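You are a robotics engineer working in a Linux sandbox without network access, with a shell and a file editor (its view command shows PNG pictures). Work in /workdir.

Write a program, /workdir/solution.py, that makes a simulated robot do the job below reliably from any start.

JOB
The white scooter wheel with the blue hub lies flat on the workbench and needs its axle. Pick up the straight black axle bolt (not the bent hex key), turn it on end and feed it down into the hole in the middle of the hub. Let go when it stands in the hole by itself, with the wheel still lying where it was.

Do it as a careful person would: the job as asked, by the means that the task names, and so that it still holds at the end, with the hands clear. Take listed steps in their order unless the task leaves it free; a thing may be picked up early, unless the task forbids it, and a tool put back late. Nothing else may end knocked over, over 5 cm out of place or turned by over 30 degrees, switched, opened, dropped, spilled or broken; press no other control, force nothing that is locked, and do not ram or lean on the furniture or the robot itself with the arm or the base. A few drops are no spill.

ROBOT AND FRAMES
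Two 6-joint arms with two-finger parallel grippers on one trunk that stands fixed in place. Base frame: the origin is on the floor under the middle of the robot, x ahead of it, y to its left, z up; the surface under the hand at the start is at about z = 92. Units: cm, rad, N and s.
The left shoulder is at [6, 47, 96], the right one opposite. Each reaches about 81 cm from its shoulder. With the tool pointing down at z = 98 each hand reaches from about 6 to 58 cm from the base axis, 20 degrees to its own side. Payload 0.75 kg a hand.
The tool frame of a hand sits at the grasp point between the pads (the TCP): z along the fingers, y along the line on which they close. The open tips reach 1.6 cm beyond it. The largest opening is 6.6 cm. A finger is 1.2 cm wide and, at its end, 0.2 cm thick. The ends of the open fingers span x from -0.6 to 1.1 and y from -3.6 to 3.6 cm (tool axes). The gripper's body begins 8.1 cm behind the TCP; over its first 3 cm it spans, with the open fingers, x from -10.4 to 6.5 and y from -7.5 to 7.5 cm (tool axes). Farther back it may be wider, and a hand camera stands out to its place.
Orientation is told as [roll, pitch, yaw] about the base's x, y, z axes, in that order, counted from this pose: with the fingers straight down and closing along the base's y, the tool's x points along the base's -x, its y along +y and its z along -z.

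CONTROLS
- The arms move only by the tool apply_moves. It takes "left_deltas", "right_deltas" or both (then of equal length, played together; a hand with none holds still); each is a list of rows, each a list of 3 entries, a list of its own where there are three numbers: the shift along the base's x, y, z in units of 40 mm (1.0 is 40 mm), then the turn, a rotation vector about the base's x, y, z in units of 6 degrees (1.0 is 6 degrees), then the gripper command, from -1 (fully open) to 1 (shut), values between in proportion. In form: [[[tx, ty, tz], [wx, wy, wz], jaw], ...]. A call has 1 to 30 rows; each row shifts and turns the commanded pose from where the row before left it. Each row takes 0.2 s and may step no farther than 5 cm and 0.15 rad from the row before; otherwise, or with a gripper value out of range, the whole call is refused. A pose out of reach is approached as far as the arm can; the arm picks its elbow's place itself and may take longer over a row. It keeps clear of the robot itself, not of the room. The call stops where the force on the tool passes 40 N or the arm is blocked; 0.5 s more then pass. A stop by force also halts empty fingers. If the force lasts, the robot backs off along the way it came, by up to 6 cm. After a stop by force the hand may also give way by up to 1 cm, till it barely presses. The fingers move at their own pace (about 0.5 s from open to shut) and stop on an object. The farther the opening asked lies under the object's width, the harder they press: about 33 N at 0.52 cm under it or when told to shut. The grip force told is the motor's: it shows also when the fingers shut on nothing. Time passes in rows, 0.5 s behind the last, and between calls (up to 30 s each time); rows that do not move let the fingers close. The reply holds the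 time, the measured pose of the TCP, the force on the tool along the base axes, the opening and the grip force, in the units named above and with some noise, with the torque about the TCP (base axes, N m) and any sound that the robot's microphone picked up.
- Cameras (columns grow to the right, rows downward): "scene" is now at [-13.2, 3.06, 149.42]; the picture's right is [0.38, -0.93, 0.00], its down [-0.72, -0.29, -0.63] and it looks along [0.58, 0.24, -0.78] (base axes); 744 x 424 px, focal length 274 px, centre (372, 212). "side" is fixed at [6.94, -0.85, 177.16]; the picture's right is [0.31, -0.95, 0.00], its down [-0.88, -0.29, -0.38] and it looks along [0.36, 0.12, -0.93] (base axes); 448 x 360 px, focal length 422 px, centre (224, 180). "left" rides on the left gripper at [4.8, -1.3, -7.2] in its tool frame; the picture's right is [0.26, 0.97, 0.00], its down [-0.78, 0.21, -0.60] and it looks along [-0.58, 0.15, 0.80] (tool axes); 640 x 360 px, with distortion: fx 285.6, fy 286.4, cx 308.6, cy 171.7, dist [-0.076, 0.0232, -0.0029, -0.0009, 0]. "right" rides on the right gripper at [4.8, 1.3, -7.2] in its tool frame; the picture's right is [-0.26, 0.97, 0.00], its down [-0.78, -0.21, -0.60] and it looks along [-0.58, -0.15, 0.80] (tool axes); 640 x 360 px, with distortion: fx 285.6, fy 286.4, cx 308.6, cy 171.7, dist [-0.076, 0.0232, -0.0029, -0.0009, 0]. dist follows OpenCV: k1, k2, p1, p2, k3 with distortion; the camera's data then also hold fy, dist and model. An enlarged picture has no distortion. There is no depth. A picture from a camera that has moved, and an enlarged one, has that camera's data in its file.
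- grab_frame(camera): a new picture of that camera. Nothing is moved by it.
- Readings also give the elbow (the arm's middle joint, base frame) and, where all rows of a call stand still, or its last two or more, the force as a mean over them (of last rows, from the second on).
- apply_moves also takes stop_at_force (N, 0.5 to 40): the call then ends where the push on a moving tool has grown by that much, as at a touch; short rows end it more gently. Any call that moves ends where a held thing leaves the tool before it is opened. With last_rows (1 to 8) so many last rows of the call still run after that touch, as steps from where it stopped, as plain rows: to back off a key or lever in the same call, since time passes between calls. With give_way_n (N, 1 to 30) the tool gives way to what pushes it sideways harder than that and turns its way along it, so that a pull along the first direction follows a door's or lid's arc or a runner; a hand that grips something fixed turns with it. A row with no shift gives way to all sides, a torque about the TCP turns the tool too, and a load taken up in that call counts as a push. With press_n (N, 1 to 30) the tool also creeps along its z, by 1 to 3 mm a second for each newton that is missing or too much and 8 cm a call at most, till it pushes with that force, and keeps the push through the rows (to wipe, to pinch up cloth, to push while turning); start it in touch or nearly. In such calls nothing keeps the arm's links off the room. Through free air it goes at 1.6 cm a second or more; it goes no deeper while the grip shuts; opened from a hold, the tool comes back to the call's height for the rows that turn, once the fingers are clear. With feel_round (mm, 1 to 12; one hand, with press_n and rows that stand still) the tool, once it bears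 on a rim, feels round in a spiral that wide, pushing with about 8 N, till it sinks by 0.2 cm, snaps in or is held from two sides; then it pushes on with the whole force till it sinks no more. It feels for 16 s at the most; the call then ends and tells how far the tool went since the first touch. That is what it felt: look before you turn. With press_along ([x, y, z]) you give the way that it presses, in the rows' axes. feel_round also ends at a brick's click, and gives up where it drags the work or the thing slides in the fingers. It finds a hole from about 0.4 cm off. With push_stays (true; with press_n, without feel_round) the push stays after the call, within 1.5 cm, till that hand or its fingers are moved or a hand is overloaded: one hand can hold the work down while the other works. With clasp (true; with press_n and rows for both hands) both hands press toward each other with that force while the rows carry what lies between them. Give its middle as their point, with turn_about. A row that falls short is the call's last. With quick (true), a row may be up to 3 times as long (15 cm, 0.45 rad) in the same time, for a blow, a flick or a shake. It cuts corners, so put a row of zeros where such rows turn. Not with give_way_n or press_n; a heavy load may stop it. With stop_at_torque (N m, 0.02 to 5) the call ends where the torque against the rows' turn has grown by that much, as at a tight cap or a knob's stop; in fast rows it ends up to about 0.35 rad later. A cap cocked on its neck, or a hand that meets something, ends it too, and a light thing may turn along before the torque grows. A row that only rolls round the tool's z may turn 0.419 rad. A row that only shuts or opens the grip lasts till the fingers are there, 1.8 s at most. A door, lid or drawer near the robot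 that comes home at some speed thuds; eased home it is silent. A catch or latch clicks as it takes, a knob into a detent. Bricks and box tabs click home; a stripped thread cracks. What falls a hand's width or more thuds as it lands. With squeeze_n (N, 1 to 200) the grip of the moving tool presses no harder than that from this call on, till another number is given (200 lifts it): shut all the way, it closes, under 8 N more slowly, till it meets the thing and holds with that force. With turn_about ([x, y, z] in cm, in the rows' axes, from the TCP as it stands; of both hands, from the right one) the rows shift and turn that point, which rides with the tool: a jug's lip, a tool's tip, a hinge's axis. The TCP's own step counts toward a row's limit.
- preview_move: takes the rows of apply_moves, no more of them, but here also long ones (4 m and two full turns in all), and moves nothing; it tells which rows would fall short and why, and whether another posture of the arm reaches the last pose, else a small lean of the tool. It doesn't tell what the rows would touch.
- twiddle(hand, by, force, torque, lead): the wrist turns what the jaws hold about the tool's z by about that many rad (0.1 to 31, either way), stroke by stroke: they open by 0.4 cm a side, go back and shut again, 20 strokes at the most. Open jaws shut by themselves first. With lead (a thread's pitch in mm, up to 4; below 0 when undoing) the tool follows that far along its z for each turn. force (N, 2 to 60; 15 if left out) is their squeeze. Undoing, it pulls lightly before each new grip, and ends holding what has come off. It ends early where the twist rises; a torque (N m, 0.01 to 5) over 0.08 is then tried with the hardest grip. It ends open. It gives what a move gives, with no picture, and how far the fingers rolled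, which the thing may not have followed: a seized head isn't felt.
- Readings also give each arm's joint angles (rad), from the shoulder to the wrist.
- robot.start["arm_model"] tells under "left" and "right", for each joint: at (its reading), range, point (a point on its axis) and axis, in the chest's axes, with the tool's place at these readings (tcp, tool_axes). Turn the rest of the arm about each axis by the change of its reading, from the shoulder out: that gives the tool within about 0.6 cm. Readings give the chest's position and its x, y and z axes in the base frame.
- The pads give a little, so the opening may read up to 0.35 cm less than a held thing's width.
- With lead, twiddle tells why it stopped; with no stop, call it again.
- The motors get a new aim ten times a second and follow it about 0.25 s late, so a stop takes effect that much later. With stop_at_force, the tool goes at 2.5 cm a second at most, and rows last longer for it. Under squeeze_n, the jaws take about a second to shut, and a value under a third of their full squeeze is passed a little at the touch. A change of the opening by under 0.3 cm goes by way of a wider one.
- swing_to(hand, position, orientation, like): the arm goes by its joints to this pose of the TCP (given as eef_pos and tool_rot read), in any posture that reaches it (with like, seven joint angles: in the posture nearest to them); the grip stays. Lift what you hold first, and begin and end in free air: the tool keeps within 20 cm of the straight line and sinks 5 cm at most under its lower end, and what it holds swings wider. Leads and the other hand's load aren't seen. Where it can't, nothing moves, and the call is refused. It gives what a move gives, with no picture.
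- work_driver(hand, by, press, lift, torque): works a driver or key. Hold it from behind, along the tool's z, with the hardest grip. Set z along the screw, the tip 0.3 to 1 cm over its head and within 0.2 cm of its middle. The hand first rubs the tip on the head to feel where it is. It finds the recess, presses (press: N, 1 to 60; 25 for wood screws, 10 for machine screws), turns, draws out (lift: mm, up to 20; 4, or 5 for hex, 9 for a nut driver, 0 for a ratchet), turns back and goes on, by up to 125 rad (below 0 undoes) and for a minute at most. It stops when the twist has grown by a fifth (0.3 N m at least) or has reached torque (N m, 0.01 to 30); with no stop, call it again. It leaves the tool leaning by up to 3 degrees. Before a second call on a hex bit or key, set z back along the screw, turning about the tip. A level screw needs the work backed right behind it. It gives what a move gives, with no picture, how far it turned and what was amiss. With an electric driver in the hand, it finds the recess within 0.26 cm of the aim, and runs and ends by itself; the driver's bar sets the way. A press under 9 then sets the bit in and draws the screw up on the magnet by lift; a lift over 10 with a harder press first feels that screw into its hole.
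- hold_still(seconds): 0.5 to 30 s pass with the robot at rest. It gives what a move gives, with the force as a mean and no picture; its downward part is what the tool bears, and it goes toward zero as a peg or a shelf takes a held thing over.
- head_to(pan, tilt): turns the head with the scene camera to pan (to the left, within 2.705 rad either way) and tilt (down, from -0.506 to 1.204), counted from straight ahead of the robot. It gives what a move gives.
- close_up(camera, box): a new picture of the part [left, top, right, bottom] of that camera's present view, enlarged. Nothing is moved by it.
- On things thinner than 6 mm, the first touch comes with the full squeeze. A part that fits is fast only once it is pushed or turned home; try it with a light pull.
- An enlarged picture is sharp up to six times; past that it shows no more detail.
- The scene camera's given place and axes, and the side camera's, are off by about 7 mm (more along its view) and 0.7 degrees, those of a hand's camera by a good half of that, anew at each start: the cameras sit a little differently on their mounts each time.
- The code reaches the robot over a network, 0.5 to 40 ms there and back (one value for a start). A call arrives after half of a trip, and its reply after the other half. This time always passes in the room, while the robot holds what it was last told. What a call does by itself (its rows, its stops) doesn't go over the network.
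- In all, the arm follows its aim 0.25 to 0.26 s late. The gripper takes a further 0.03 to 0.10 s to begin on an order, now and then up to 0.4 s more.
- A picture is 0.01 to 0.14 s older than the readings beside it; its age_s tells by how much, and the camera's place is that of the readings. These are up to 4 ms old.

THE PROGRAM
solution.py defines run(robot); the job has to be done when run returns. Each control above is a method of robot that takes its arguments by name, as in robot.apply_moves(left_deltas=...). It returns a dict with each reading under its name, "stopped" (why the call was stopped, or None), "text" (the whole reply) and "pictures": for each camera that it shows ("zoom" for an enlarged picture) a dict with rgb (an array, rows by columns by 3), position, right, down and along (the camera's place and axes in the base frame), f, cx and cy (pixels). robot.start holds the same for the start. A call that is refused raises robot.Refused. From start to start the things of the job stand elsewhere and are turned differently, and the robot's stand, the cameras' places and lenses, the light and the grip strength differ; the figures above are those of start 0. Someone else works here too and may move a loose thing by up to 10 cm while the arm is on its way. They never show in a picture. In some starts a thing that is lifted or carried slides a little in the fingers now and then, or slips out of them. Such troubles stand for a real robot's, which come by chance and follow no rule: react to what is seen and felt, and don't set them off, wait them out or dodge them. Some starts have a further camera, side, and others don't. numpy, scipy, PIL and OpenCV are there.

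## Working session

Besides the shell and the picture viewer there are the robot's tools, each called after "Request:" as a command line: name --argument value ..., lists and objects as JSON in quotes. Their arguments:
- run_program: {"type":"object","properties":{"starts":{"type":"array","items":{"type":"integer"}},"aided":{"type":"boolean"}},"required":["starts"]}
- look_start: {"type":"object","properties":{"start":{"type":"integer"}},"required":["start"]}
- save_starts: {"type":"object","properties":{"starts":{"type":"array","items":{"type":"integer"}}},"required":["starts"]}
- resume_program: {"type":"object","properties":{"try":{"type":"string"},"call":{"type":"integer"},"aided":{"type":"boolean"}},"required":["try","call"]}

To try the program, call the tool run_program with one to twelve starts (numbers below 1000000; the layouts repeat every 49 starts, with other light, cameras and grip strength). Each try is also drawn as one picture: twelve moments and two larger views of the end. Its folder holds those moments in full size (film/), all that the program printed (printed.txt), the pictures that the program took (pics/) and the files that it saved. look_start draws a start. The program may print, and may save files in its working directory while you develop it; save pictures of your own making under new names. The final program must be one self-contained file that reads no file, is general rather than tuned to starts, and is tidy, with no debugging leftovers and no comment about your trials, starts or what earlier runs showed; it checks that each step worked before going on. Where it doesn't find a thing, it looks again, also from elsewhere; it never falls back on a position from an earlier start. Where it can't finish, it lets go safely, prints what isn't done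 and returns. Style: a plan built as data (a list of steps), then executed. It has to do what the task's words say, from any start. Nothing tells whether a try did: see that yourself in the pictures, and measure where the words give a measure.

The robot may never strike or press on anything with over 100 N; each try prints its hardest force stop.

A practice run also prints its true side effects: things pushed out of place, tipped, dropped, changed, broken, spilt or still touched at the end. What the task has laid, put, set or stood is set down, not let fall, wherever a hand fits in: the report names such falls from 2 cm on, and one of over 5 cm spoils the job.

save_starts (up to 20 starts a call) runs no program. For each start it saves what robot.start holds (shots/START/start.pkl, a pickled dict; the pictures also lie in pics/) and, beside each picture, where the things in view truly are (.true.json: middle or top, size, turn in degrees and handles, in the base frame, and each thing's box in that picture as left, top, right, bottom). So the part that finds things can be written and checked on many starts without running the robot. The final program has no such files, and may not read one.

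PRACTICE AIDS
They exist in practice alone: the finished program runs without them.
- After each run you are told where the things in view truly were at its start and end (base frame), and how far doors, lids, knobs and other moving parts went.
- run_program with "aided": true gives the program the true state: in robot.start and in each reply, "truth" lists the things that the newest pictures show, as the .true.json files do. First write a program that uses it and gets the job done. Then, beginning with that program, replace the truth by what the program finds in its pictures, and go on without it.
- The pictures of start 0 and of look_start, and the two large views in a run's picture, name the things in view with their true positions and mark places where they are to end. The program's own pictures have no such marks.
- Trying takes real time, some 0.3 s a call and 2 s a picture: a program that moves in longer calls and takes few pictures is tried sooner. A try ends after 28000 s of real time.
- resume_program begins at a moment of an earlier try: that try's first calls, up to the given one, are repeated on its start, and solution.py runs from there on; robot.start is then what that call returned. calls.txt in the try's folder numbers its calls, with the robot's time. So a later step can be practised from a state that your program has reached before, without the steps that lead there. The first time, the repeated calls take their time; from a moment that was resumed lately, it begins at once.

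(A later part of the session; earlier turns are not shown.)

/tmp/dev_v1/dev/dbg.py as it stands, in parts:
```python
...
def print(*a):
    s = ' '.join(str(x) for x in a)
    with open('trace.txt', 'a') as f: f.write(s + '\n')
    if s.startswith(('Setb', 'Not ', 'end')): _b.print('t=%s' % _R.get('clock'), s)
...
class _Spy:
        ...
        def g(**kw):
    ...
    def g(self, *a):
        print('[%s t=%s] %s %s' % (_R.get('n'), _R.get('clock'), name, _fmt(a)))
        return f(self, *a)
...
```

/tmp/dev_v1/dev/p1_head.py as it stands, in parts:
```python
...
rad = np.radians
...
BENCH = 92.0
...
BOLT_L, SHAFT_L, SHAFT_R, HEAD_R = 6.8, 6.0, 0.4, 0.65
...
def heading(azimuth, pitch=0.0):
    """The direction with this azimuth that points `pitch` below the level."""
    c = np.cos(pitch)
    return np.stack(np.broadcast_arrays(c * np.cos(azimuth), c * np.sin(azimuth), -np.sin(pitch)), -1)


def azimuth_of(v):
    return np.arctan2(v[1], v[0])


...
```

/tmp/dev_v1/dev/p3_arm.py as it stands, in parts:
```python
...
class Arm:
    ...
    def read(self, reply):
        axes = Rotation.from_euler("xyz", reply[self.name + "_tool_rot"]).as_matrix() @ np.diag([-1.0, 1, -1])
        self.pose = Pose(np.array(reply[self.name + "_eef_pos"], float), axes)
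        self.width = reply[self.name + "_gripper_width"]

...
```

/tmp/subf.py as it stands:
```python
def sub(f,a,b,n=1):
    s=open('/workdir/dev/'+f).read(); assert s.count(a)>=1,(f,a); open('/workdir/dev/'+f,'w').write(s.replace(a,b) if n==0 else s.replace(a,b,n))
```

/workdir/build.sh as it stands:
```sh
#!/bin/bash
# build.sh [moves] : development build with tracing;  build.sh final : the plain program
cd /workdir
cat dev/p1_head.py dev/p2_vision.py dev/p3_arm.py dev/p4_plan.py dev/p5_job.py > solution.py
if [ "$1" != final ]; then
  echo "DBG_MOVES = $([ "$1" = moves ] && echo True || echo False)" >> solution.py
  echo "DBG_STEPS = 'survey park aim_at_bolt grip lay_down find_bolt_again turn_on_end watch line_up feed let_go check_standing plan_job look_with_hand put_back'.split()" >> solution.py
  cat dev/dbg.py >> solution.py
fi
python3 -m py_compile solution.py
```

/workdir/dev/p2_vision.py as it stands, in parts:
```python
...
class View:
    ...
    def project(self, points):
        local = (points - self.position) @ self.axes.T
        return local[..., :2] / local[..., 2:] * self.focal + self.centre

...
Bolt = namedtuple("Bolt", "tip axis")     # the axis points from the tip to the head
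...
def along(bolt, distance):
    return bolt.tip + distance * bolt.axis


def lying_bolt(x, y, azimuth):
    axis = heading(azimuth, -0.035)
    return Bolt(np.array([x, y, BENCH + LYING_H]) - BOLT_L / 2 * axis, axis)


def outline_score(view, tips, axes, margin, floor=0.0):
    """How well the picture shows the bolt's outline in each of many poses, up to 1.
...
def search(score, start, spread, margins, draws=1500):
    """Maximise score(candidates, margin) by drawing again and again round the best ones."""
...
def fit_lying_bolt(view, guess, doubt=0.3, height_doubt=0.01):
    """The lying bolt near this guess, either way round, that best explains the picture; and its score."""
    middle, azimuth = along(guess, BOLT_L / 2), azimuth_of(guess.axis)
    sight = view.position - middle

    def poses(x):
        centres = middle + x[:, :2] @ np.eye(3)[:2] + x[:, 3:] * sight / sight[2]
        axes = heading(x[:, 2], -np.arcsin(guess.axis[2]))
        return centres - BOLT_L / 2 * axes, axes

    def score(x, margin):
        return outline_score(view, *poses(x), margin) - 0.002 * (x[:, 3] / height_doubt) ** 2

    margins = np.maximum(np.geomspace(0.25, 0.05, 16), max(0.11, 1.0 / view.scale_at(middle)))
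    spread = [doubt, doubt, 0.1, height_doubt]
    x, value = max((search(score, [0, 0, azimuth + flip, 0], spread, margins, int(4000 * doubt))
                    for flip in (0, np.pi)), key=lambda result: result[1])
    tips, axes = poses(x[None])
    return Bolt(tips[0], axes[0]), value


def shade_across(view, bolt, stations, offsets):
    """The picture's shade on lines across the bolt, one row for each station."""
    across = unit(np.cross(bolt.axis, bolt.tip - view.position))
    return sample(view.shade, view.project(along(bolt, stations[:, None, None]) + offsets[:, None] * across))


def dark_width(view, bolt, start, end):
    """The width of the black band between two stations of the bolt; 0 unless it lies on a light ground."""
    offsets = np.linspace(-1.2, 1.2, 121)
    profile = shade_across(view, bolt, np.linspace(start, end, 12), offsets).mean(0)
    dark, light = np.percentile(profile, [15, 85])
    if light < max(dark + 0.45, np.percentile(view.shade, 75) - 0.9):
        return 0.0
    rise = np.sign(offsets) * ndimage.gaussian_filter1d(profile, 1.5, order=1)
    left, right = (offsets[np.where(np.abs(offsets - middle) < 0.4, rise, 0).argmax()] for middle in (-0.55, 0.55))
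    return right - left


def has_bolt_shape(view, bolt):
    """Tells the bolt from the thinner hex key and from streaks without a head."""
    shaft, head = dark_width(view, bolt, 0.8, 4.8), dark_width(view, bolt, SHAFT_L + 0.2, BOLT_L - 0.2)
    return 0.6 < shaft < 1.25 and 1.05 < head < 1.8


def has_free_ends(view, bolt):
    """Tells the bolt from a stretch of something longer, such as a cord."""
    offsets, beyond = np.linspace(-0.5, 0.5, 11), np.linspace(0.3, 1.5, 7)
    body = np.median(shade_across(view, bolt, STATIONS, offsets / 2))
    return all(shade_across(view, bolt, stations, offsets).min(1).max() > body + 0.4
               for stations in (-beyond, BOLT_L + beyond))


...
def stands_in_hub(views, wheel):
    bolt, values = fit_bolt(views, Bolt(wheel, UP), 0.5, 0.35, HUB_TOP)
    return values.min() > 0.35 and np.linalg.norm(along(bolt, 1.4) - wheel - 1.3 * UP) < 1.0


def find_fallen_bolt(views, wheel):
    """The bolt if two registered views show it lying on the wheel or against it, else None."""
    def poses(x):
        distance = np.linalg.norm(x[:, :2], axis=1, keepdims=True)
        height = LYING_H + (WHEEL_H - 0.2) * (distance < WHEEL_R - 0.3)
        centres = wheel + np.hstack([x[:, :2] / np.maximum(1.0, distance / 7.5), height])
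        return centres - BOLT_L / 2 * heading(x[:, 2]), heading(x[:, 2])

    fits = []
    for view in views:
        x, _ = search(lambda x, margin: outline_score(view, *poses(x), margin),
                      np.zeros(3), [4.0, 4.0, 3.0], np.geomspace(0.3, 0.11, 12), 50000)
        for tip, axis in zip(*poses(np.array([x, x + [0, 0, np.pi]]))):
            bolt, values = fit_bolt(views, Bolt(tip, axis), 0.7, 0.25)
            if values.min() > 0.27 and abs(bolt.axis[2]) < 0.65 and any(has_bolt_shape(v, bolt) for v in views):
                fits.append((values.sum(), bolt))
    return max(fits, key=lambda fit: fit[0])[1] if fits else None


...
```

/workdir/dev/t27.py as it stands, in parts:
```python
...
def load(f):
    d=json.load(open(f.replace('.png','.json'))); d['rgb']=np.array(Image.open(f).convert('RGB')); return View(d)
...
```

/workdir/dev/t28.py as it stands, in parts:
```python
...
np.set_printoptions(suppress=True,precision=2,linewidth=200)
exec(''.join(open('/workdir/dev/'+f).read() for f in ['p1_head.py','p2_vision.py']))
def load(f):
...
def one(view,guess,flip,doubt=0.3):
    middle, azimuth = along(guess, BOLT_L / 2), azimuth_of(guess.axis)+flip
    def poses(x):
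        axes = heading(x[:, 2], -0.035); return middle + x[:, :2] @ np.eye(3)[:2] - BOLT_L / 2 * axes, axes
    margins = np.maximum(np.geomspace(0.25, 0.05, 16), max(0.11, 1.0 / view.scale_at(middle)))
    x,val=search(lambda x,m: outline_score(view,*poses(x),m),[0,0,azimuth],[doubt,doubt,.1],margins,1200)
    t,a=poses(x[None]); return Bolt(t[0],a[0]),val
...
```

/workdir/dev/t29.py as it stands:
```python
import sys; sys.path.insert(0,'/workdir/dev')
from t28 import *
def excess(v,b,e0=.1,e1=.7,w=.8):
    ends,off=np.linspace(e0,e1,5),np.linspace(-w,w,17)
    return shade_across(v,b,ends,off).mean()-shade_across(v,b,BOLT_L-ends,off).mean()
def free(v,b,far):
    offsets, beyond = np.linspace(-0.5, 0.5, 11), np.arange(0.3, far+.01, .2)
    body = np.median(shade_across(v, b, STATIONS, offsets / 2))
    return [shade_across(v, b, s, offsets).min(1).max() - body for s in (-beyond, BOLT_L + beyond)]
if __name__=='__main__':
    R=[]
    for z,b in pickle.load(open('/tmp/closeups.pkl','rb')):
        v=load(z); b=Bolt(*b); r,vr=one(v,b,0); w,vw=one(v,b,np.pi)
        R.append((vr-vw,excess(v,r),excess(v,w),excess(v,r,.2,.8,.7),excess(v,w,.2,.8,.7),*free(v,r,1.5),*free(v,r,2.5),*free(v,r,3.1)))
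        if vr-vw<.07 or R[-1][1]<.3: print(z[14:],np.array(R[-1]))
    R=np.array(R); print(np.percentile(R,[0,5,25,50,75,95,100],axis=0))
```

```bash
cd /workdir; cat > dev/t31.py <<'EOF'
# flip margins in the hand camera's views of aim_at_bolt
import sys; sys.path.insert(0,'/workdir/dev')
from t29 import *
R=[]
for d in sorted(glob.glob('/workdir/runs/01[7-9]_*')+glob.glob('/workdir/runs/02[05]*'))[int(sys.argv[1])::2]:
    if not os.path.exists(d+'/trace.txt'): continue
    fits=[];inaim=False
    for l in open(d+'/trace.txt'):
        m=re.match(r'\[\w+ t=\S+\] (\w+) ?(\w*)',l)
        if m: inaim=m[1]=='aim_at_bolt'; arm=m[2]
        m=re.search(r'fit_lying_bolt .*-> B\(mid \[(.*?)\] tip \[(.*?)\] az (\S+) lean \S+\) (\S+) \| true \(\(\[(.*?)\], (\S+),',l)
        if m and inaim and float(m[4])>.38: fits.append((arm,np.array(m[1].split(),float),float(m[3]),float(m[6])))
    views={a:[load(f) for f in sorted(glob.glob(d+f'/pics/*_{a}.png'))[1:]] for a in('left','right')}
    for arm,mid,az,tz in fits[::2]+fits[1::4]:
        ax=heading(rad(az),-0.035); g=Bolt(mid-3.4*ax,ax)
        c=[v for v in views[arm] if np.linalg.norm(v.position-mid)<19 and np.all(np.abs(v.project(mid)-v.size/2)<v.size/2)]
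        if not c: continue
        rng=np.random.default_rng(0); sh=rng.normal(size=(300,3))*.4
        v=max(c,key=lambda v: outline_score(v,g.tip+sh,np.tile(ax,(300,1)),.2).max())
        r,vr=one(v,g,0,.5); w,vw=one(v,g,np.pi,.5)
        if max(vr,vw)<.38: continue
        R.append((vr,vr-vw,excess(v,r,.2,.8,.7),excess(v,w,.2,.8,.7))); R[-1]+=(R[-1][1]+.15*(R[-1][2]-R[-1][3]),)
        if min(R[-1][1],R[-1][4])<.07 or R[-1][2]<R[-1][3]: print(d[14:],arm,mid,az,tz,np.array(R[-1]),flush=True)
R=np.array(R); print(len(R)); print(np.percentile(R,[0,5,25,50,75,95,100],axis=0))
EOF
export OMP_NUM_THREADS=1; (timeout 500 python3 dev/t31.py 0 > /tmp/a0 2>&1 &); timeout 500 python3 dev/t31.py 1 > /tmp/a1 2>&1; sleep 15; cat /tmp/a0 /tmp/a1
```

```text
017_start101 right [49.63 -3.67 91.89] 55.1 53.0 [ 0.37 -0.08 -0.9   0.7  -0.32]
017_start101 left [45.46  2.8  92.27] -3.9 -2.0 [ 0.5  -0.11 -0.24  0.22 -0.18]
017_start101 right [49.4  -4.62 92.51] 58.9 53.0 [ 0.37 -0.07  0.12  0.77 -0.17]
017_start107 right [ 52.34 -11.44  92.86] -72.8 -72.0 [ 0.46 -0.15 -0.12  0.06 -0.18]
017_start107 left [41.38  7.48 92.41] -83.5 -80.0 [ 0.53 -0.14 -0.26  0.27 -0.22]
017_start107 left [40.77  7.3  92.35] -83.6 -80.0 [ 0.53 -0.14 -0.26  0.26 -0.22]
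017_start107 right [ 52.24 -11.77  92.92] -73.5 -72.0 [ 0.46 -0.16 -0.13  0.17 -0.2 ]
017_start124 right [45.81 -8.24 92.39] -149.7 -149.0 [ 0.62 -0.21 -0.37  0.54 -0.34]
017_start124 left [39.76 -0.48 92.87] -116.6 -117.0 [ 0.57 -0.12 -0.24  0.19 -0.18]
017_start124 right [45.71 -8.06 92.44] -148.2 -148.0 [ 0.62 -0.21 -0.38  0.54 -0.35]
018_start103 right [41.85 -2.97 93.39] 33.9 33.0 [ 0.51 -0.13 -0.34  0.35 -0.23]
018_start103 left [35.56  5.2  92.54] -30.3 -29.0 [ 0.52 -0.11 -0.28  0.27 -0.19]
018_start103 right [41.82 -3.1  93.31] 33.6 33.0 [ 0.5  -0.13 -0.34  0.35 -0.24]
018_start105 left [41.    2.5  92.39] -19.0 -19.0 [ 0.5  -0.15 -0.24  0.24 -0.22]
018_start105 left [37.79 10.52 92.25] -25.8 -24.0 [ 0.56 -0.13 -0.17  0.16 -0.18]
018_start105 left [66.55 15.9  92.92] -145.7 -142.0 [ 0.58 -0.12 -0.02  0.22 -0.15]
018_start105 left [50.86 25.22 92.02] -119.8 -118.0 [ 0.43 -0.14 -0.4   0.4  -0.26]
018_start105 left [40.85  2.35 92.51] -19.2 -20.0 [ 0.51 -0.15 -0.24  0.24 -0.22]
018_start105 left [66.43 15.72 92.75] -146.3 -142.0 [ 0.57 -0.1  -0.02  0.17 -0.12]
018_start108 right [47.82 -8.82 92.67] -89.4 -88.0 [ 0.55 -0.15 -0.47  0.4  -0.28]
018_start108 left [38.68 -6.19 92.57] -76.5 -79.0 [ 0.58 -0.16 -0.35  0.32 -0.26]
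018_start108 right [50.01 -1.58 92.73] -162.0 -163.0 [ 0.4  -0.1  -0.37  0.18 -0.19]
018_start108 left [32.87  5.93 92.95] -157.1 -160.0 [ 0.56 -0.09 -0.34  0.36 -0.2 ]
018_start108 right [47.68 -8.98 92.67] -89.6 -88.0 [ 0.55 -0.15 -0.47  0.4  -0.28]
018_start108 right [49.96 -1.7  92.51] -161.9 -163.0 [ 0.42 -0.1  -0.3   0.2  -0.18]
018_start110 right [31.68 -9.4  92.81] -177.9 177.0 [ 0.54 -0.13 -0.35  0.34 -0.23]
018_start110 right [31.62 -9.69 92.88] -178.2 177.0 [ 0.55 -0.13 -0.36  0.35 -0.23]
018_start112 right [ 44.92 -22.83  92.21] -137.0 -134.0 [ 0.55 -0.17 -0.34  0.54 -0.3 ]
018_start112 left [35.7  -5.44 92.74] -96.7 -97.0 [ 0.55 -0.12 -0.21  0.21 -0.19]
018_start112 right [ 45.14 -23.04  92.13] -137.3 -134.0 [ 0.56 -0.16 -0.32  0.55 -0.29]
018_start114 left [37.44  1.33 91.97] -154.0 -152.0 [ 0.54 -0.14 -0.5   0.49 -0.29]
018_start114 left [37.4   1.31 91.94] -153.9 -152.0 [ 0.54 -0.14 -0.5   0.49 -0.29]
018_start114 left [37.1   1.4  91.76] -153.7 -152.0 [ 0.52  0.03 -0.33  0.29 -0.06]
019_start106 left [31.92  1.26 92.31] 164.9 166.0 [ 0.43 -0.17 -0.28  0.28 -0.25]
019_start106 left [32.98  3.17 92.63] -139.2 -139.0 [ 0.53 -0.06 -0.25  0.27 -0.14]
019_start106 right [42.87  5.57 92.61] 90.2 89.0 [ 0.6  -0.14 -0.33  0.3  -0.23]
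019_start106 right [42.9   5.61 92.6 ] 90.1 89.0 [ 0.6  -0.13 -0.33  0.3  -0.23]
019_start106 left [31.85  1.34 92.44] 165.1 166.0 [ 0.45 -0.13 -0.21  0.31 -0.21]
019_start106 right [42.89  5.57 92.76] 90.0 89.0 [ 0.61 -0.15 -0.34  0.32 -0.25]
019_start111 right [40.07 -0.14 92.13] -138.0 -140.0 [ 0.53 -0.16 -0.23  0.28 -0.24]
019_start111 left [38.91  0.32 92.37] -101.3 -103.0 [ 0.56 -0.1  -0.39  0.4  -0.22]
019_start111 left [48.77 10.29 91.73] 162.3 160.0 [ 0.37 -0.16 -0.28  0.3  -0.25]
019_start111 right [39.95 -0.15 92.18] -138.1 -140.0 [ 0.53 -0.17 -0.23  0.28 -0.24]
019_start114 left [39.87  7.1  91.89] -149.7 -149.0 [ 0.54 -0.15 -0.44  0.44 -0.28]
019_start114 left [45.6  17.21 91.98] -138.5 -137.0 [ 0.44 -0.16 -0.32  0.33 -0.26]
019_start114 left [39.73  7.27 91.77] -149.5 -149.0 [ 0.52 -0.15 -0.43  0.43 -0.28]
019_start118 right [40.45 -1.35 92.63] 112.2 111.0 [ 0.63 -0.14 -0.44  0.42 -0.27]
019_start118 right [50.    5.29 94.68] -149.0 -151.0 [ 0.34 -0.05 -0.28  0.78 -0.21]
019_start118 left [36.01  9.89 92.18] -123.2 -121.0 [ 0.6  -0.15 -0.29  0.28 -0.24]
019_start118 right [40.43 -1.43 92.8 ] 111.9 111.0 [ 0.65 -0.16 -0.49  0.47 -0.3 ]
019_start118 left [35.95  9.8  92.41] -123.6 -121.0 [ 0.61 -0.15 -0.3   0.29 -0.23]
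019_start120 right [37.24 -6.79 92.96] -54.6 -53.0 [ 0.62 -0.16 -0.4   0.38 -0.28]
019_start120 right [ 37.11 -12.33  92.3 ] -52.9 -51.0 [ 0.62 -0.16 -0.35  0.34 -0.26]
019_start120 left [ 36.69 -13.43  92.64] -47.4 -51.0 [ 0.63 -0.08 -0.29  0.25 -0.16]
019_start120 left [ 36.67 -13.43  92.49] -47.3 -51.0 [ 0.62 -0.08 -0.29  0.27 -0.17]
019_start120 right [ 37.5  -12.36  92.87] -53.1 -52.0 [ 0.67 -0.14 -0.38  0.37 -0.25]
019_start120 right [36.85 -8.53 92.94] -52.5 -51.0 [ 0.64 -0.13 -0.36  0.36 -0.24]
019_start120 left [ 36.94 -13.49  92.65] -47.4 -51.0 [ 0.63 -0.08 -0.29  0.25 -0.16]
020_start122 right [44.48 -3.73 92.56] 5.8 6.0 [ 0.5  -0.05 -0.24  0.28 -0.13]
020_start122 right [37.08 -8.04 92.56] 7.9 7.0 [ 0.46 -0.1  -0.23  0.26 -0.17]
020_start122 right [43.94 -4.53 92.32] 7.9 7.0 [ 0.51 -0.04 -0.2   0.23 -0.11]
020_start125 right [44.13 -9.03 92.24] 14.6 15.0 [ 0.51 -0.2  -0.89  0.64 -0.43]
020_start125 left [37.04 10.21 92.36] -3.7 -4.0 [ 0.56 -0.11 -0.23  0.27 -0.19]
020_start125 left [36.9  10.95 92.42] 4.1 6.0 [ 0.55 -0.09 -0.41  0.44 -0.22]
020_start125 right [44.03 -8.99 92.21] 14.6 15.0 [ 0.51 -0.2  -0.89  0.63 -0.43]
020_start125 left [36.94 10.92 92.42] 3.8 6.0 [ 0.55 -0.09 -0.41  0.44 -0.22]
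020_start127 right [34.21 -2.21 92.34] 110.1 109.0 [ 0.58 -0.13 -0.57  0.38 -0.27]
020_start127 left [32.02  0.2  92.76] -2.8 0.0 [ 0.44 -0.09 -0.17  0.6  -0.21]
020_start127 left [32.02 -1.37 92.67] 6.3 7.0 [ 0.45 -0.09 -0.23  0.32 -0.17]
020_start127 left [32.19  0.23 92.77] -2.7 0.0 [ 0.44 -0.09 -0.17  0.61 -0.21]
020_start148 left [38.73 20.24 93.21] -130.2 -133.0 [ 0.55 -0.12 -0.36  0.22 -0.21]
020_start148 left [38.84 20.09 92.98] -130.0 -133.0 [ 0.57 -0.12 -0.35  0.26 -0.21]
020_start150 right [50.09 -3.42 92.14] 55.8 52.0 [ 0.45 -0.18 -1.2   0.94 -0.5 ]
020_start150 left [37.83  5.72 92.23] 18.7 17.0 [ 0.48 -0.04 -1.17  1.04 -0.37]
020_start150 right [49.94 -3.39 91.88] 55.6 52.0 [ 0.46 -0.21 -1.15  0.91 -0.52]
020_start152 right [41.78 -2.95 93.52] 34.3 33.0 [ 0.55 -0.11 -0.35  0.37 -0.22]
020_start152 right [41.88 -3.1  93.34] 34.1 33.0 [ 0.54 -0.12 -0.35  0.36 -0.23]
025_start142 left [40.28 11.7  92.46] 27.6 29.0 [ 0.51 -0.1  -0.66  0.39 -0.26]
025_start142 left [49.02  7.78 92.38] -141.0 36.0 [ 0.54  0.05  0.66 -0.9   0.28]
025_start142 right [48.46  6.48 92.87] 36.7 36.0 [ 0.5  -0.22 -0.97  0.72 -0.47]
025_start142 left [44.99 10.07 92.11] 16.9 19.0 [ 0.46 -0.08 -0.23  0.21 -0.15]
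025_start142 left [42.73 12.72 92.06] 9.4 9.0 [ 0.49 -0.09 -0.31  0.31 -0.18]
025_start142 left [42.21 10.4  92.15] 34.6 35.0 [ 0.57 -0.08 -0.81  0.24 -0.23]
025_start142 left [44.72  9.99 92.38] 16.8 19.0 [ 0.47 -0.1  -0.22  0.37 -0.19]
025_start44 left [40.41 11.78 92.27] 27.5 29.0 [ 0.48 -0.08 -0.56  0.57 -0.25]
025_start44 left [40.54 11.79 92.18] 27.9 29.0 [ 0.49 -0.09 -0.54  0.55 -0.25]
025_start79 right [35.51 -0.25 91.45] 43.8 45.0 [ 0.46 -0.24 -0.13  0.83 -0.38]
025_start79 left [31.84  4.48 92.67] 22.7 23.0 [ 0.53 -0.06 -0.33  0.42 -0.18]
025_start79 right [36.12  0.34 91.06] 43.6 45.0 [ 0.49 -0.24 -0.5   0.77 -0.44]
025_start81 right [ 46.74 -12.51  92.78] 55.4 56.0 [ 0.45 -0.08 -0.43  0.4  -0.21]
025_start81 right [ 46.67 -12.53  92.82] 55.6 56.0 [ 0.43 -0.09 -0.39  0.36 -0.21]
025_start93 left [40.32 11.7  92.25] 26.8 29.0 [ 0.46 -0.09 -0.38  0.4  -0.21]
025_start93 left [40.39 11.72 92.46] 27.8 29.0 [ 0.5  -0.1  -0.41  0.39 -0.22]
93
[[ 0.34 -0.24 -1.2  -0.9  -0.52]
 [ 0.41 -0.21 -0.9   0.18 -0.43]
 [ 0.47 -0.15 -0.41  0.27 -0.26]
 [ 0.53 -0.13 -0.34  0.35 -0.23]
 [ 0.56 -0.09 -0.24  0.44 -0.19]
 [ 0.63 -0.05 -0.13  0.78 -0.14]
 [ 0.67  0.05  0.66  1.04  0.28]]
017_start102 right [ 51.95 -10.13  92.23] -39.5 -41.0 [ 0.39 -0.09 -0.96  0.67 -0.34]
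017_start102 left [42.21 -7.11 93.18] -44.3 -42.0 [ 0.62 -0.12 -0.2   0.14 -0.17]
017_start102 right [ 51.83 -10.26  92.35] -39.0 -41.0 [ 0.39 -0.09 -1.    0.69 -0.34]
017_start115 right [44.5  -6.01 92.12] 29.9 30.0 [ 0.46 -0.2  -1.12  0.85 -0.49]
017_start115 left [37.95  0.23 92.84] -2.5 -1.0 [ 0.57 -0.13 -0.34  0.35 -0.24]
017_start115 right [44.58 -5.94 92.14] 30.0 30.0 [ 0.46 -0.2  -1.12  0.86 -0.49]
017_start52 right [47.36  0.64 92.21] 47.2 45.0 [ 0.53 -0.13 -0.85  0.6  -0.35]
017_start52 left [44.56  2.59 92.33] -2.2 0.0 [ 0.61 -0.11 -0.38  0.38 -0.22]
017_start52 left [35.87 11.88 92.15] 31.5 33.0 [ 0.6  -0.13 -0.54  0.53 -0.29]
017_start52 right [46.98  0.8  91.7 ] 46.8 45.0 [ 0.55 -0.07 -0.8   0.68 -0.29]
017_start52 left [44.66  2.72 92.1 ] -1.4 0.0 [ 0.57 -0.14 -0.39  0.38 -0.26]
018_start104 right [ 40.25 -26.87  92.76] -55.2 -59.0 [ 0.58 -0.11 -0.3   0.27 -0.19]
018_start104 right [ 38.87 -37.04  92.34] -60.8 -57.0 [ 0.46 -0.09 -0.2   0.25 -0.16]
018_start104 right [ 38.61 -36.66  92.63] -53.1 -57.0 [ 0.46 -0.11 -0.25  0.25 -0.18]
018_start104 right [ 69.3  -80.66  89.71] -67.8 -160.0 [ 0.51 -0.05 -0.11  0.08 -0.08]
018_start104 right [ 39.91 -28.36  92.81] -53.6 -58.0 [ 0.58 -0.1  -0.27  0.28 -0.19]
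018_start104 right [ 67.42 -78.17  91.63] -69.5 -160.0 [ 0.51 -0.02 -0.07  0.07 -0.04]
018_start106 right [29.57 -8.17 92.93] 132.7 133.0 [ 0.63 -0.17 -0.39  0.37 -0.28]
018_start106 right [29.46 -8.1  92.76] 132.8 133.0 [ 0.61 -0.18 -0.38  0.36 -0.29]
018_start109 right [ 43.15 -25.7   92.66] 49.3 49.0 [ 0.48 -0.09 -0.28  0.36 -0.19]
018_start109 right [45.03 -8.84 92.67] -77.3 -77.0 [ 0.52 -0.19 -0.42  0.43 -0.31]
018_start109 left [35.84 -6.66 93.2 ] -82.8 -81.0 [ 0.55 -0.08 -0.37  0.34 -0.19]
018_start109 right [ 42.86 -25.77  92.91] 48.8 49.0 [ 0.51 -0.07 -0.34  0.36 -0.18]
018_start109 left [35.82 -6.61 92.83] -82.4 -81.0 [ 0.56 -0.11 -0.34  0.32 -0.21]
018_start111 right [39.98 -0.16 92.13] -137.9 -140.0 [ 0.53 -0.17 -0.19  0.38 -0.25]
018_start111 left [35.66  0.35 92.35] -120.8 -122.0 [ 0.53 -0.1  -0.24  0.3  -0.18]
018_start111 right [39.95 -0.18 92.18] -138.0 -140.0 [ 0.52 -0.17 -0.2   0.37 -0.25]
018_start113 right [ 47.96 -19.05  92.81] 167.1 167.0 [ 0.57 -0.13 -0.31  0.31 -0.22]
018_start113 left [36.3  -6.87 92.37] -98.6 -101.0 [ 0.61 -0.15 -0.29  0.28 -0.24]
018_start113 left [44.09  5.42 92.96] -165.7 -170.0 [ 0.5  -0.13 -0.43  0.56 -0.28]
018_start113 left [35.85  9.69 92.37] -159.0 -164.0 [ 0.58 -0.14 -0.59  0.58 -0.32]
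018_start113 right [ 47.94 -19.14  92.47] 167.3 167.0 [ 0.52 -0.21 -0.33  0.33 -0.3 ]
018_start113 left [44.    5.02 92.89] -165.8 -170.0 [ 0.5  -0.13 -0.42  0.56 -0.27]
018_start116 right [42.7  -0.99 92.94] -172.5 -177.0 [ 0.46 -0.21 -0.34  0.42 -0.32]
018_start116 left [42.29 -1.09 93.06] -104.3 -104.0 [ 0.55 -0.13 -0.33  0.29 -0.22]
018_start116 right [47.01 -1.01 92.9 ] -149.8 -155.0 [ 0.52 -0.2  -0.4   0.49 -0.33]
018_start116 left [42.05 -1.17 93.11] -102.7 -104.0 [ 0.56 -0.11 -0.32  0.29 -0.2 ]
018_start116 right [42.57 -1.28 92.8 ] -172.3 -177.0 [ 0.5  -0.18 -0.32  0.41 -0.29]
018_start116 right [47.04 -1.29 92.7 ] -149.9 -155.0 [ 0.55 -0.18 -0.42  0.49 -0.32]
019_start110 right [31.79 -9.43 92.86] -178.0 177.0 [ 0.55 -0.13 -0.35  0.35 -0.23]
019_start110 left [50.54 10.04 92.39] -176.1 -178.0 [ 0.39 -0.17 -0.13  0.21 -0.22]
019_start110 left [50.12  9.05 92.45] -174.0 -176.0 [ 0.47 -0.1  -0.01  0.21 -0.13]
019_start110 left [50.59 10.06 92.29] -175.0 -176.0 [ 0.5  -0.09 -0.17  0.32 -0.16]
019_start110 right [31.56 -9.67 92.87] -178.1 177.0 [ 0.55 -0.13 -0.35  0.35 -0.23]
019_start110 left [50.67 10.09 92.61] -175.3 -176.0 [ 0.5  -0.09 -0.18  0.32 -0.16]
019_start112 right [ 47.93 -27.84  92.36] -142.3 -139.0 [ 0.51 -0.17 -0.19  0.4  -0.26]
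019_start112 right [ 47.52 -26.9   92.23] -80.0 -77.0 [ 0.56 -0.15 -0.28  0.27 -0.23]
019_start112 left [49.96 -1.69 95.8 ] -77.7 -79.0 [ 0.3  -0.19 -1.07  0.79 -0.47]
019_start112 right [54.4  -1.66 93.15] 8.4 10.0 [ 0.45 -0.22 -1.12  0.9  -0.52]
019_start112 right [37.56  1.53 92.04] 21.3 25.0 [ 0.56 -0.14 -0.31  0.31 -0.23]
019_start112 right [ 48.1  -28.08  92.25] -142.5 -139.0 [ 0.51 -0.16 -0.17  0.41 -0.25]
019_start112 left [49.64 -1.16 96.43] -77.7 -79.0 [ 0.38 -0.12 -1.37  1.08 -0.49]
019_start112 right [38.04  1.24 91.77] 20.2 25.0 [ 0.57 -0.12 -0.41  0.42 -0.25]
019_start117 right [ 47.82 -23.3   93.07] -78.0 -75.0 [ 0.55 -0.1  -0.08  0.06 -0.13]
019_start117 left [53.14 -0.71 95.24] -69.2 -67.0 [ 0.48 -0.06 -0.54  0.31 -0.18]
019_start117 left [53.35 -1.14 94.99] -67.8 -67.0 [ 0.47 -0.1  -0.46  0.3  -0.22]
019_start117 left [53.14 -0.71 95.23] -69.0 -67.0 [ 0.48 -0.06 -0.54  0.31 -0.19]
019_start117 left [39.49 -0.21 92.83] -81.8 -80.0 [ 0.52 -0.14 -0.3   0.29 -0.23]
019_start117 right [ 47.69 -23.3   92.68] -78.1 -75.0 [ 0.53 -0.12 -0.08  0.07 -0.14]
019_start117 left [53.33 -1.08 94.72] -67.4 -67.0 [ 0.46 -0.12 -0.41  0.3  -0.23]
019_start117 left [39.4  -0.19 92.67] -81.8 -80.0 [ 0.52 -0.11 -0.33  0.28 -0.2 ]
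019_start119 right [ 51.3  -10.91  92.41] 78.0 79.0 [ 0.56 -0.15 -0.38  0.37 -0.26]
019_start119 right [ 51.32 -10.81  92.5 ] 77.8 79.0 [ 0.57 -0.14 -0.39  0.38 -0.26]
019_start121 left [35.58  2.11 92.43] -145.8 -148.0 [ 0.49 -0.15 -0.26  0.28 -0.23]
019_start121 right [34.17 -6.05 92.26] -155.6 -152.0 [ 0.54 -0.18 -0.19  0.39 -0.27]
019_start121 left [33.25 -3.78 92.98] -96.0 -97.0 [ 0.64 -0.15 -0.37  0.35 -0.26]
019_start121 left [48.55 14.77 93.44] 155.0 154.0 [ 0.48 -0.08 -0.38  0.52 -0.21]
019_start121 left [35.98 18.34 92.31] -179.0 -180.0 [ 0.57 -0.13 -0.4   0.42 -0.25]
019_start121 left [35.81  0.88 92.35] -149.6 -151.0 [ 0.52 -0.12 -0.39  0.33 -0.22]
019_start121 left [33.26 -3.87 92.57] -96.1 -97.0 [ 0.61 -0.16 -0.35  0.33 -0.27]
019_start121 left [35.85 18.24 92.34] -179.0 -180.0 [ 0.57 -0.12 -0.4   0.42 -0.25]
020_start123 right [46.92  2.21 93.27] -113.8 -110.0 [ 0.49 -0.18 -0.32  0.3  -0.28]
020_start123 left [44.63  2.33 92.39] -72.6 -77.0 [ 0.6  -0.18 -0.31  0.29 -0.27]
020_start123 right [47.76  3.03 92.6 ] -113.9 -110.0 [ 0.55 -0.13 -0.12  0.19 -0.18]
020_start123 left [44.77  2.44 92.57] -72.5 -77.0 [ 0.61 -0.17 -0.32  0.3  -0.26]
020_start126 right [ 48.46 -13.67  92.26] 170.5 166.0 [ 0.47 -0.15 -0.09  0.33 -0.22]
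020_start126 right [ 45.16 -15.34  92.1 ] 119.0 116.0 [ 0.63 -0.12 -0.52  0.52 -0.27]
020_start126 right [ 48.33 -13.54  92.26] 170.9 166.0 [ 0.47 -0.15 -0.09  0.33 -0.21]
020_start147 left [34.22  3.32 92.31] -159.2 -160.0 [ 0.54 -0.12 -0.39  0.39 -0.23]
020_start147 right [34.25 -3.03 92.09] -161.4 -159.0 [ 0.54 -0.14 -0.16  0.33 -0.21]
020_start147 left [29.94 -3.43 92.91] -117.9 -118.0 [ 0.59 -0.1  -0.36  0.35 -0.21]
020_start147 left [34.42  2.36 92.9 ] -161.3 -161.0 [ 0.56 -0.1  -0.58  0.52 -0.27]
020_start147 left [29.98 -3.34 93.62] -117.9 -118.0 [ 0.54 -0.07 -0.5   0.57 -0.23]
020_start149 left [38.35 -3.53 92.15] -49.2 -50.0 [ 0.68 -0.13 -0.27  0.26 -0.21]
020_start149 left [38.25 -3.03 92.49] -48.4 -50.0 [ 0.67 -0.11 -0.28  0.29 -0.19]
020_start149 left [41.11 -3.87 91.64] -49.6 -50.0 [ 0.41 -0.07  0.03  0.05 -0.07]
020_start149 left [38.17 -3.05 92.46] -48.4 -50.0 [ 0.67 -0.11 -0.28  0.29 -0.2 ]
020_start151 right [ 51.88 -10.33  92.25] -40.2 -41.0 [ 0.33 -0.14 -0.85  0.61 -0.36]
020_start151 right [45.43 -6.17 93.49] -36.7 -41.0 [ 0.49 -0.02  0.17 -0.16  0.03]
020_start151 left [45.92 -7.86 94.06] -39.9 -41.0 [ 0.33 -0.13 -0.87  0.52 -0.34]
020_start151 left [42.29 -1.11 92.91] -80.3 -81.0 [ 0.53 -0.1  -0.34  0.23 -0.19]
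020_start151 right [50.22 -9.43 92.32] -39.9 -41.0 [ 0.33 -0.14 -0.87  0.62 -0.36]
020_start151 left [45.93 -7.92 94.17] -41.3 -41.0 [ 0.33 -0.13 -0.87  0.53 -0.34]
020_start153 right [ 40.21 -27.06  92.77] -55.2 -59.0 [ 0.63 -0.14 -0.28  0.26 -0.22]
020_start153 right [ 40.42 -26.94  92.71] -55.5 -59.0 [ 0.62 -0.14 -0.28  0.26 -0.22]
025_start143 left [56.62  7.97 92.5 ] 162.6 163.0 [ 0.46 -0.09  0.15  0.05 -0.08]
025_start143 left [41.99 24.7  92.14] -158.8 -158.0 [ 0.53 -0.07 -0.41  0.5  -0.21]
025_start143 left [49.15 24.63 92.25] -146.4 -145.0 [ 0.48 -0.08 -0.37  0.42 -0.19]
025_start143 left [55.89  8.16 92.41] 162.4 163.0 [ 0.46 -0.08  0.16  0.06 -0.07]
025_start143 left [49.07 24.64 92.13] -146.2 -145.0 [ 0.49 -0.05 -0.37  0.39 -0.17]
025_start45 left [56.38  8.02 92.8 ] 163.3 163.0 [ 0.44 -0.13 -0.35  0.33 -0.23]
025_start45 left [41.78 11.81 92.17] -117.4 -117.0 [ 0.57 -0.1  -0.24  0.27 -0.18]
025_start45 left [55.9   8.16 92.52] 163.6 163.0 [ 0.45 -0.14  0.05  0.19 -0.16]
025_start80 right [38.74 -0.75 92.61] -166.2 -168.0 [ 0.57 -0.18 -0.37  0.44 -0.3 ]
025_start80 left [39.6  -0.78 92.7 ] -102.7 -101.0 [ 0.61 -0.16 -0.26  0.28 -0.24]
025_start80 right [38.63 -0.97 92.76] -166.4 -168.0 [ 0.54 -0.2  -0.29  0.43 -0.31]
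025_start82 right [ 47.52 -15.39  91.98] 96.4 96.0 [ 0.69 -0.04 -0.2   0.46 -0.14]
025_start82 right [ 47.65 -14.87  93.26] 95.0 96.0 [ 0.62 -0.11 -0.4   0.34 -0.22]
025_start82 right [ 47.59 -14.87  93.28] 95.1 96.0 [ 0.63 -0.1  -0.34  0.34 -0.2 ]
025_start94 left [56.38  8.01 92.7 ] 163.6 163.0 [ 0.44 -0.1  -0.3   0.36 -0.2 ]
025_start94 left [41.82 11.66 92.22] -117.0 -119.0 [ 0.55 -0.1  -0.28  0.32 -0.19]
025_start94 left [56.03  8.16 92.46] 163.5 163.0 [ 0.41 -0.14 -0.3   0.23 -0.22]
112
[[ 0.3  -0.22 -1.37 -0.16 -0.52]
 [ 0.38 -0.2  -0.98  0.07 -0.36]
 [ 0.48 -0.15 -0.4   0.28 -0.27]
 [ 0.53 -0.13 -0.34  0.34 -0.23]
 [ 0.57 -0.1  -0.26  0.42 -0.19]
 [ 0.63 -0.06 -0.04  0.68 -0.1 ]
 [ 0.69 -0.02  0.17  1.08  0.03]]
```

```bash
cd /workdir; cat /tmp/subf.py; python3 - <<'EOF'
exec(open('/tmp/subf.py').read())
sub('p2_vision.py','''    x, value = max((search(score, [0, 0, azimuth + flip, 0], spread, margins, int(4000 * doubt))
                    for flip in (0, np.pi)), key=lambda result: result[1])
    tips, axes = poses(x[None])
    return Bolt(tips[0], axes[0]), value
''','''    fits = []
    for flip in (0, np.pi):
        x, value = search(score, [0, 0, azimuth + flip, 0], spread, margins, int(4000 * doubt))
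        tips, axes = poses(x[None])
        fits.append((Bolt(tips[0], axes[0]), value))
    return max(fits, key=lambda fit: fit[1] + 0.15 * head_excess(view, fit[0]))
''')
sub('p2_vision.py','''def dark_width(view''','''def head_excess(view, bolt):
    """How much blacker the picture is across the head than across the tip."""
    end, offsets = np.linspace(0.2, 0.8, 5), np.linspace(-0.7, 0.7, 17)
    return np.mean(shade_across(view, bolt, end, offsets) - shade_across(view, bolt, BOLT_L - end, offsets))


def dark_width(view''')
sub('p2_vision.py','np.linspace(0.3, 1.5, 7)','np.linspace(0.3, 2.5, 12)')
EOF
cat > dev/t32.py <<'EOF'
import sys; sys.path.insert(0,'/workdir/dev')
from t28 import *
n=0
for z,b in pickle.load(open('/tmp/closeups.pkl','rb')):
    v=load(z); b=Bolt(*b); f,val=fit_lying_bolt(v,lying_bolt(*along(b,3.4)[:2]+.15,azimuth_of(b.axis)+np.pi*(n%2))); n+=1
    if not(val>.42 and has_bolt_shape(v,f) and has_free_ends(v,f) and f.axis@b.axis>.99) or val<.47: print(z[14:],round(val,2),dark_width(v,f,.8,4.8),dark_width(v,f,6.2,6.6),has_free_ends(v,f),f.axis@b.axis)
print(n)
EOF
OMP_NUM_THREADS=1 python3 dev/t32.py
```

```text
def sub(f,a,b,n=1):
    s=open('/workdir/dev/'+f).read(); assert s.count(a)>=1,(f,a); open('/workdir/dev/'+f,'w').write(s.replace(a,b) if n==0 else s.replace(a,b,n))
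025_start143/pics/016_zoom.png 0.47 0.66 1.1800000000000002 True 0.9997304506687296
025_start94/pics/015_zoom.png 0.45 1.24 1.1800000000000002 True 0.9999997000938283
147
```

```bash
cd /workdir; grep -H 'find_fallen_bolt  -> B' runs/*/trace.txt | sed 's/trace.txt: *//; s/find_fallen_bolt  -> //; s#runs/##' | cut -c1-170; grep -n "fit_lying_bolt.*true" runs/025_start94/trace.txt | wc -l; grep -v '^      \. \|     go \|fit_bolt\|dark_w\|register' runs/025_start94/trace.txt | sed -n '28,120p' | grep -v 'fit_lying_bolt' | cut -c1-170 | head -50
```

```text
019_start111/130 B(mid [48.57  8.86 92.65] tip [51.76  7.7  92.8 ] az -19.9 lean 92.5) | true (([49.1, 10.3, 92.5], 160.0, 30), [50.0, 17.0, 93.2])
019_start112/178 B(mid [51.94 -2.46 94.68] tip [52.82 -5.74 94.63] az -74.9 lean 89.1) | true (([50.2, -3.0, 94.8], -79.0, 30), [50.0, -3.0, 93.2])
019_start117/50 B(mid [52.75 -1.2  94.72] tip [54.   -4.29 95.4 ] az -68.1 lean 101.5) | true (([53.3, -0.9, 94.8], -67.0, 25), [55.0, 2.0, 93.2])
019_start117/91 B(mid [52.75 -1.23 94.72] tip [53.96 -4.33 95.42] az -68.7 lean 101.8) | true (([53.3, -0.9, 94.8], -67.0, 25), [55.0, 2.0, 93.2])
019_start117/141 B(mid [52.79 -1.2  94.69] tip [54.03 -4.3  95.36] az -68.2 lean 101.4) | true (([53.3, -0.9, 94.7], -67.0, 25), [55.0, 2.0, 93.2])
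019_start118/53 B(mid [49.72  6.18 94.57] tip [46.79  4.47 94.74] az -149.7 lean 92.9) | true (([50.0, 4.8, 94.7], -151.0, 33), [50.0, 7.0, 93.2])
019_start118/178 B(mid [53.93 -0.87 93.33] tip [52.5   2.14 93.99] az 115.4 lean 101.1) | true (([50.0, 6.6, 95.4], 49.0, 88), [50.0, 6.5, 93.2])
019_start119/159 B(mid [48.52  5.43 93.97] tip [45.35  5.15 95.17] az -174.9 lean 110.7) | true (([49.1, 5.2, 95.4], -113.0, 88), [50.0, 7.0, 93.2])
025_start94/34 B(mid [51.22 13.82 91.15] tip [50.57 11.03 92.98] az -103.2 lean 122.6) | true (([55.5, 8.8, 92.6], 163.0, 1), [55.0, 17.0, 93.2])
025_start94/112 B(mid [51.1  13.82 91.21] tip [50.48 11.04 93.07] az -102.6 lean 123.1) | true (([55.5, 8.8, 92.6], 163.0, 1), [55.0, 17.0, 93.2])
76
Setback: the bolt is not where it was.
[38 t=77.3] park left
[40 t=82.5] park right
[40 t=82.5] survey 
[62 t=102.3] look_with_hand left
[62 t=102.3] watch left P([ 46.56  28.69 103.07] [-64.3  56.   -0. ])
    67 find_fallen_bolt  -> None | true (([55.5, 8.8, 92.6], 163.0, 1), [55.0, 17.0, 93.2])
[67 t=112.3] park left
[68 t=127.8] look_with_hand right
[68 t=127.8] watch right P([ 47.57  -0.98 104.74] [75.7 56.  -0. ])
    73 find_fallen_bolt  -> None | true (([55.5, 8.8, 92.6], 163.0, 1), [55.0, 17.0, 93.2])
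[73 t=132.9] park right
[74 t=149.1] plan_job 
[74 t=149.1] watch right P([ 49.02  -8.89 108.38] [85.7 56.   0. ])
[76 t=153.4] check_standing right
Setback: the bolt does not stand in the hub.
[78 t=153.4] park left
[78 t=153.4] park right
[79 t=158.3] survey 
[102 t=177.9] look_with_hand left
[102 t=177.9] watch left P([ 48.97  33.74 104.92] [-79.3  56.    0. ])
    106 find_fallen_bolt  -> None | true (([55.5, 8.8, 92.6], 163.0, 1), [55.0, 17.0, 93.2])
[106 t=189.6] park left
[107 t=205.7] look_with_hand right
[107 t=205.7] watch right P([ 48.19 -12.35 110.2 ] [85.7 56.   0. ])
    112 find_fallen_bolt  -> B(mid [51.1  13.82 91.21] tip [50.48 11.04 93.07] az -102.6 lean 123.1) | true (([55.5, 8.8, 92.6], 163.0, 1), [55.0, 17.0, 93.2])
[112 t=210.1] park right
[113 t=222.2] plan_job 
[113 t=222.2] aim_at_bolt left G(0,90,0,0)
Setback: the bolt is not where it was.
[116 t=229.0] park left
[118 t=234.3] park right
[118 t=234.3] survey 
[139 t=251.1] look_with_hand left
[139 t=251.1] watch left P([ 46.43  31.35 106.79] [-69.3  62.   -0. ])
    143 find_fallen_bolt  -> None | true (([55.5, 8.8, 92.6], 163.0, 1), [55.0, 17.0, 93.2])
[143 t=264.1] park left
[144 t=282.3] plan_job 
```

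```bash
cd /workdir; python3 - <<'EOF'
import glob,re,numpy as np
T=[];F=[]
for d in sorted(glob.glob('/workdir/runs/01[5-9]_*/trace.txt')+glob.glob('/workdir/runs/02*/trace.txt')):
    for l in open(d):
        m=re.search(r'fit_bolt B\(mid \[(.*?)\] tip \[(.*?)\] az \S+ lean 0.0\) -> B\(mid \[(.*?)\] tip \[(.*?)\] az \S+ lean (\S+)\) \[(.*?)\] \| true \(\(\[(.*?)\], \S+, (\d+)\), \[(.*?)\]',l)
        if not m: continue
        A=lambda i: np.array(m[i].replace(',',' ').split(),float)
        if abs(A(2)[2]-92)>.001: continue
        ax=(A(3)-A(4))/3.4; off=np.linalg.norm(A(4)+1.4*ax-A(2)-[0,0,1.3])
        st=np.linalg.norm(A(7)[:2]-A(9)[:2])<1.2 and 95.2<A(7)[2]<95.6 and int(m[8])>70
        (T if st else F).append((A(6).min(),round(off,2),float(m[5]),d[14:-10]))
print(len(T),sorted(T)[:8]); print(sorted(T,key=lambda t:-t[1])[:4]); print(sorted(T,key=lambda t:-t[2])[:4]); print(len(F),sorted(F)[-10:])
EOF
```

```text
34 [(np.float64(0.64), np.float64(0.27), 0.4, '020_start151'), (np.float64(0.66), np.float64(0.05), 0.1, '019_start118'), (np.float64(0.66), np.float64(0.09), 0.4, '019_start121'), (np.float64(0.66), np.float64(0.09), 0.5, '019_start121'), (np.float64(0.66), np.float64(0.19), 0.2, '025_start94'), (np.float64(0.67), np.float64(0.08), 0.4, '019_start118'), (np.float64(0.67), np.float64(0.08), 0.5, '025_start79'), (np.float64(0.67), np.float64(0.24), 0.4, '020_start152')]
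[(np.float64(0.7), np.float64(0.44), 0.4, '020_start150'), (np.float64(0.67), np.float64(0.41), 0.9, '025_start44'), (np.float64(0.7), np.float64(0.35), 0.4, '025_start82'), (np.float64(0.69), np.float64(0.33), 0.6, '025_start45')]
[(np.float64(0.67), np.float64(0.41), 0.9, '025_start44'), (np.float64(0.7), np.float64(0.22), 0.8, '020_start123'), (np.float64(0.69), np.float64(0.17), 0.6, '019_start106'), (np.float64(0.69), np.float64(0.07), 0.6, '020_start149')]
28 [(np.float64(0.28), np.float64(2.02), 38.9, '019_start120'), (np.float64(0.29), np.float64(1.82), 44.8, '025_start94'), (np.float64(0.3), np.float64(0.91), 42.4, '025_start143'), (np.float64(0.31), np.float64(1.53), 54.5, '025_start94'), (np.float64(0.31), np.float64(1.55), 51.1, '025_start94'), (np.float64(0.32), np.float64(2.26), 8.8, '024_start45'), (np.float64(0.34), np.float64(2.15), 20.3, '025_start45'), (np.float64(0.34), np.float64(2.32), 52.7, '019_start111'), (np.float64(0.61), np.float64(1.92), 0.4, '019_start119'), (np.float64(0.62), np.float64(1.92), 0.3, '019_start119')]
```

```bash
cd /workdir; python3 - <<'EOF'
exec(open('/tmp/subf.py').read())
sub('p2_vision.py','return values.min() > 0.35 and','return values.min() > 0.45 and')
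sub('p2_vision.py','''            if values.min() > 0.27 and abs(bolt.axis[2]) < 0.65 and any(has_bolt_shape(v, bolt) for v in views):
''','''            could_lie = abs(bolt.axis[2]) < 0.65 and min(bolt.tip[2], along(bolt, BOLT_L)[2]) > BENCH - 0.2
            if could_lie and values.min() > 0.27 and any(has_bolt_shape(view, bolt) for view in views):
''')
EOF
./build.sh moves
```

```text
(no output)
```

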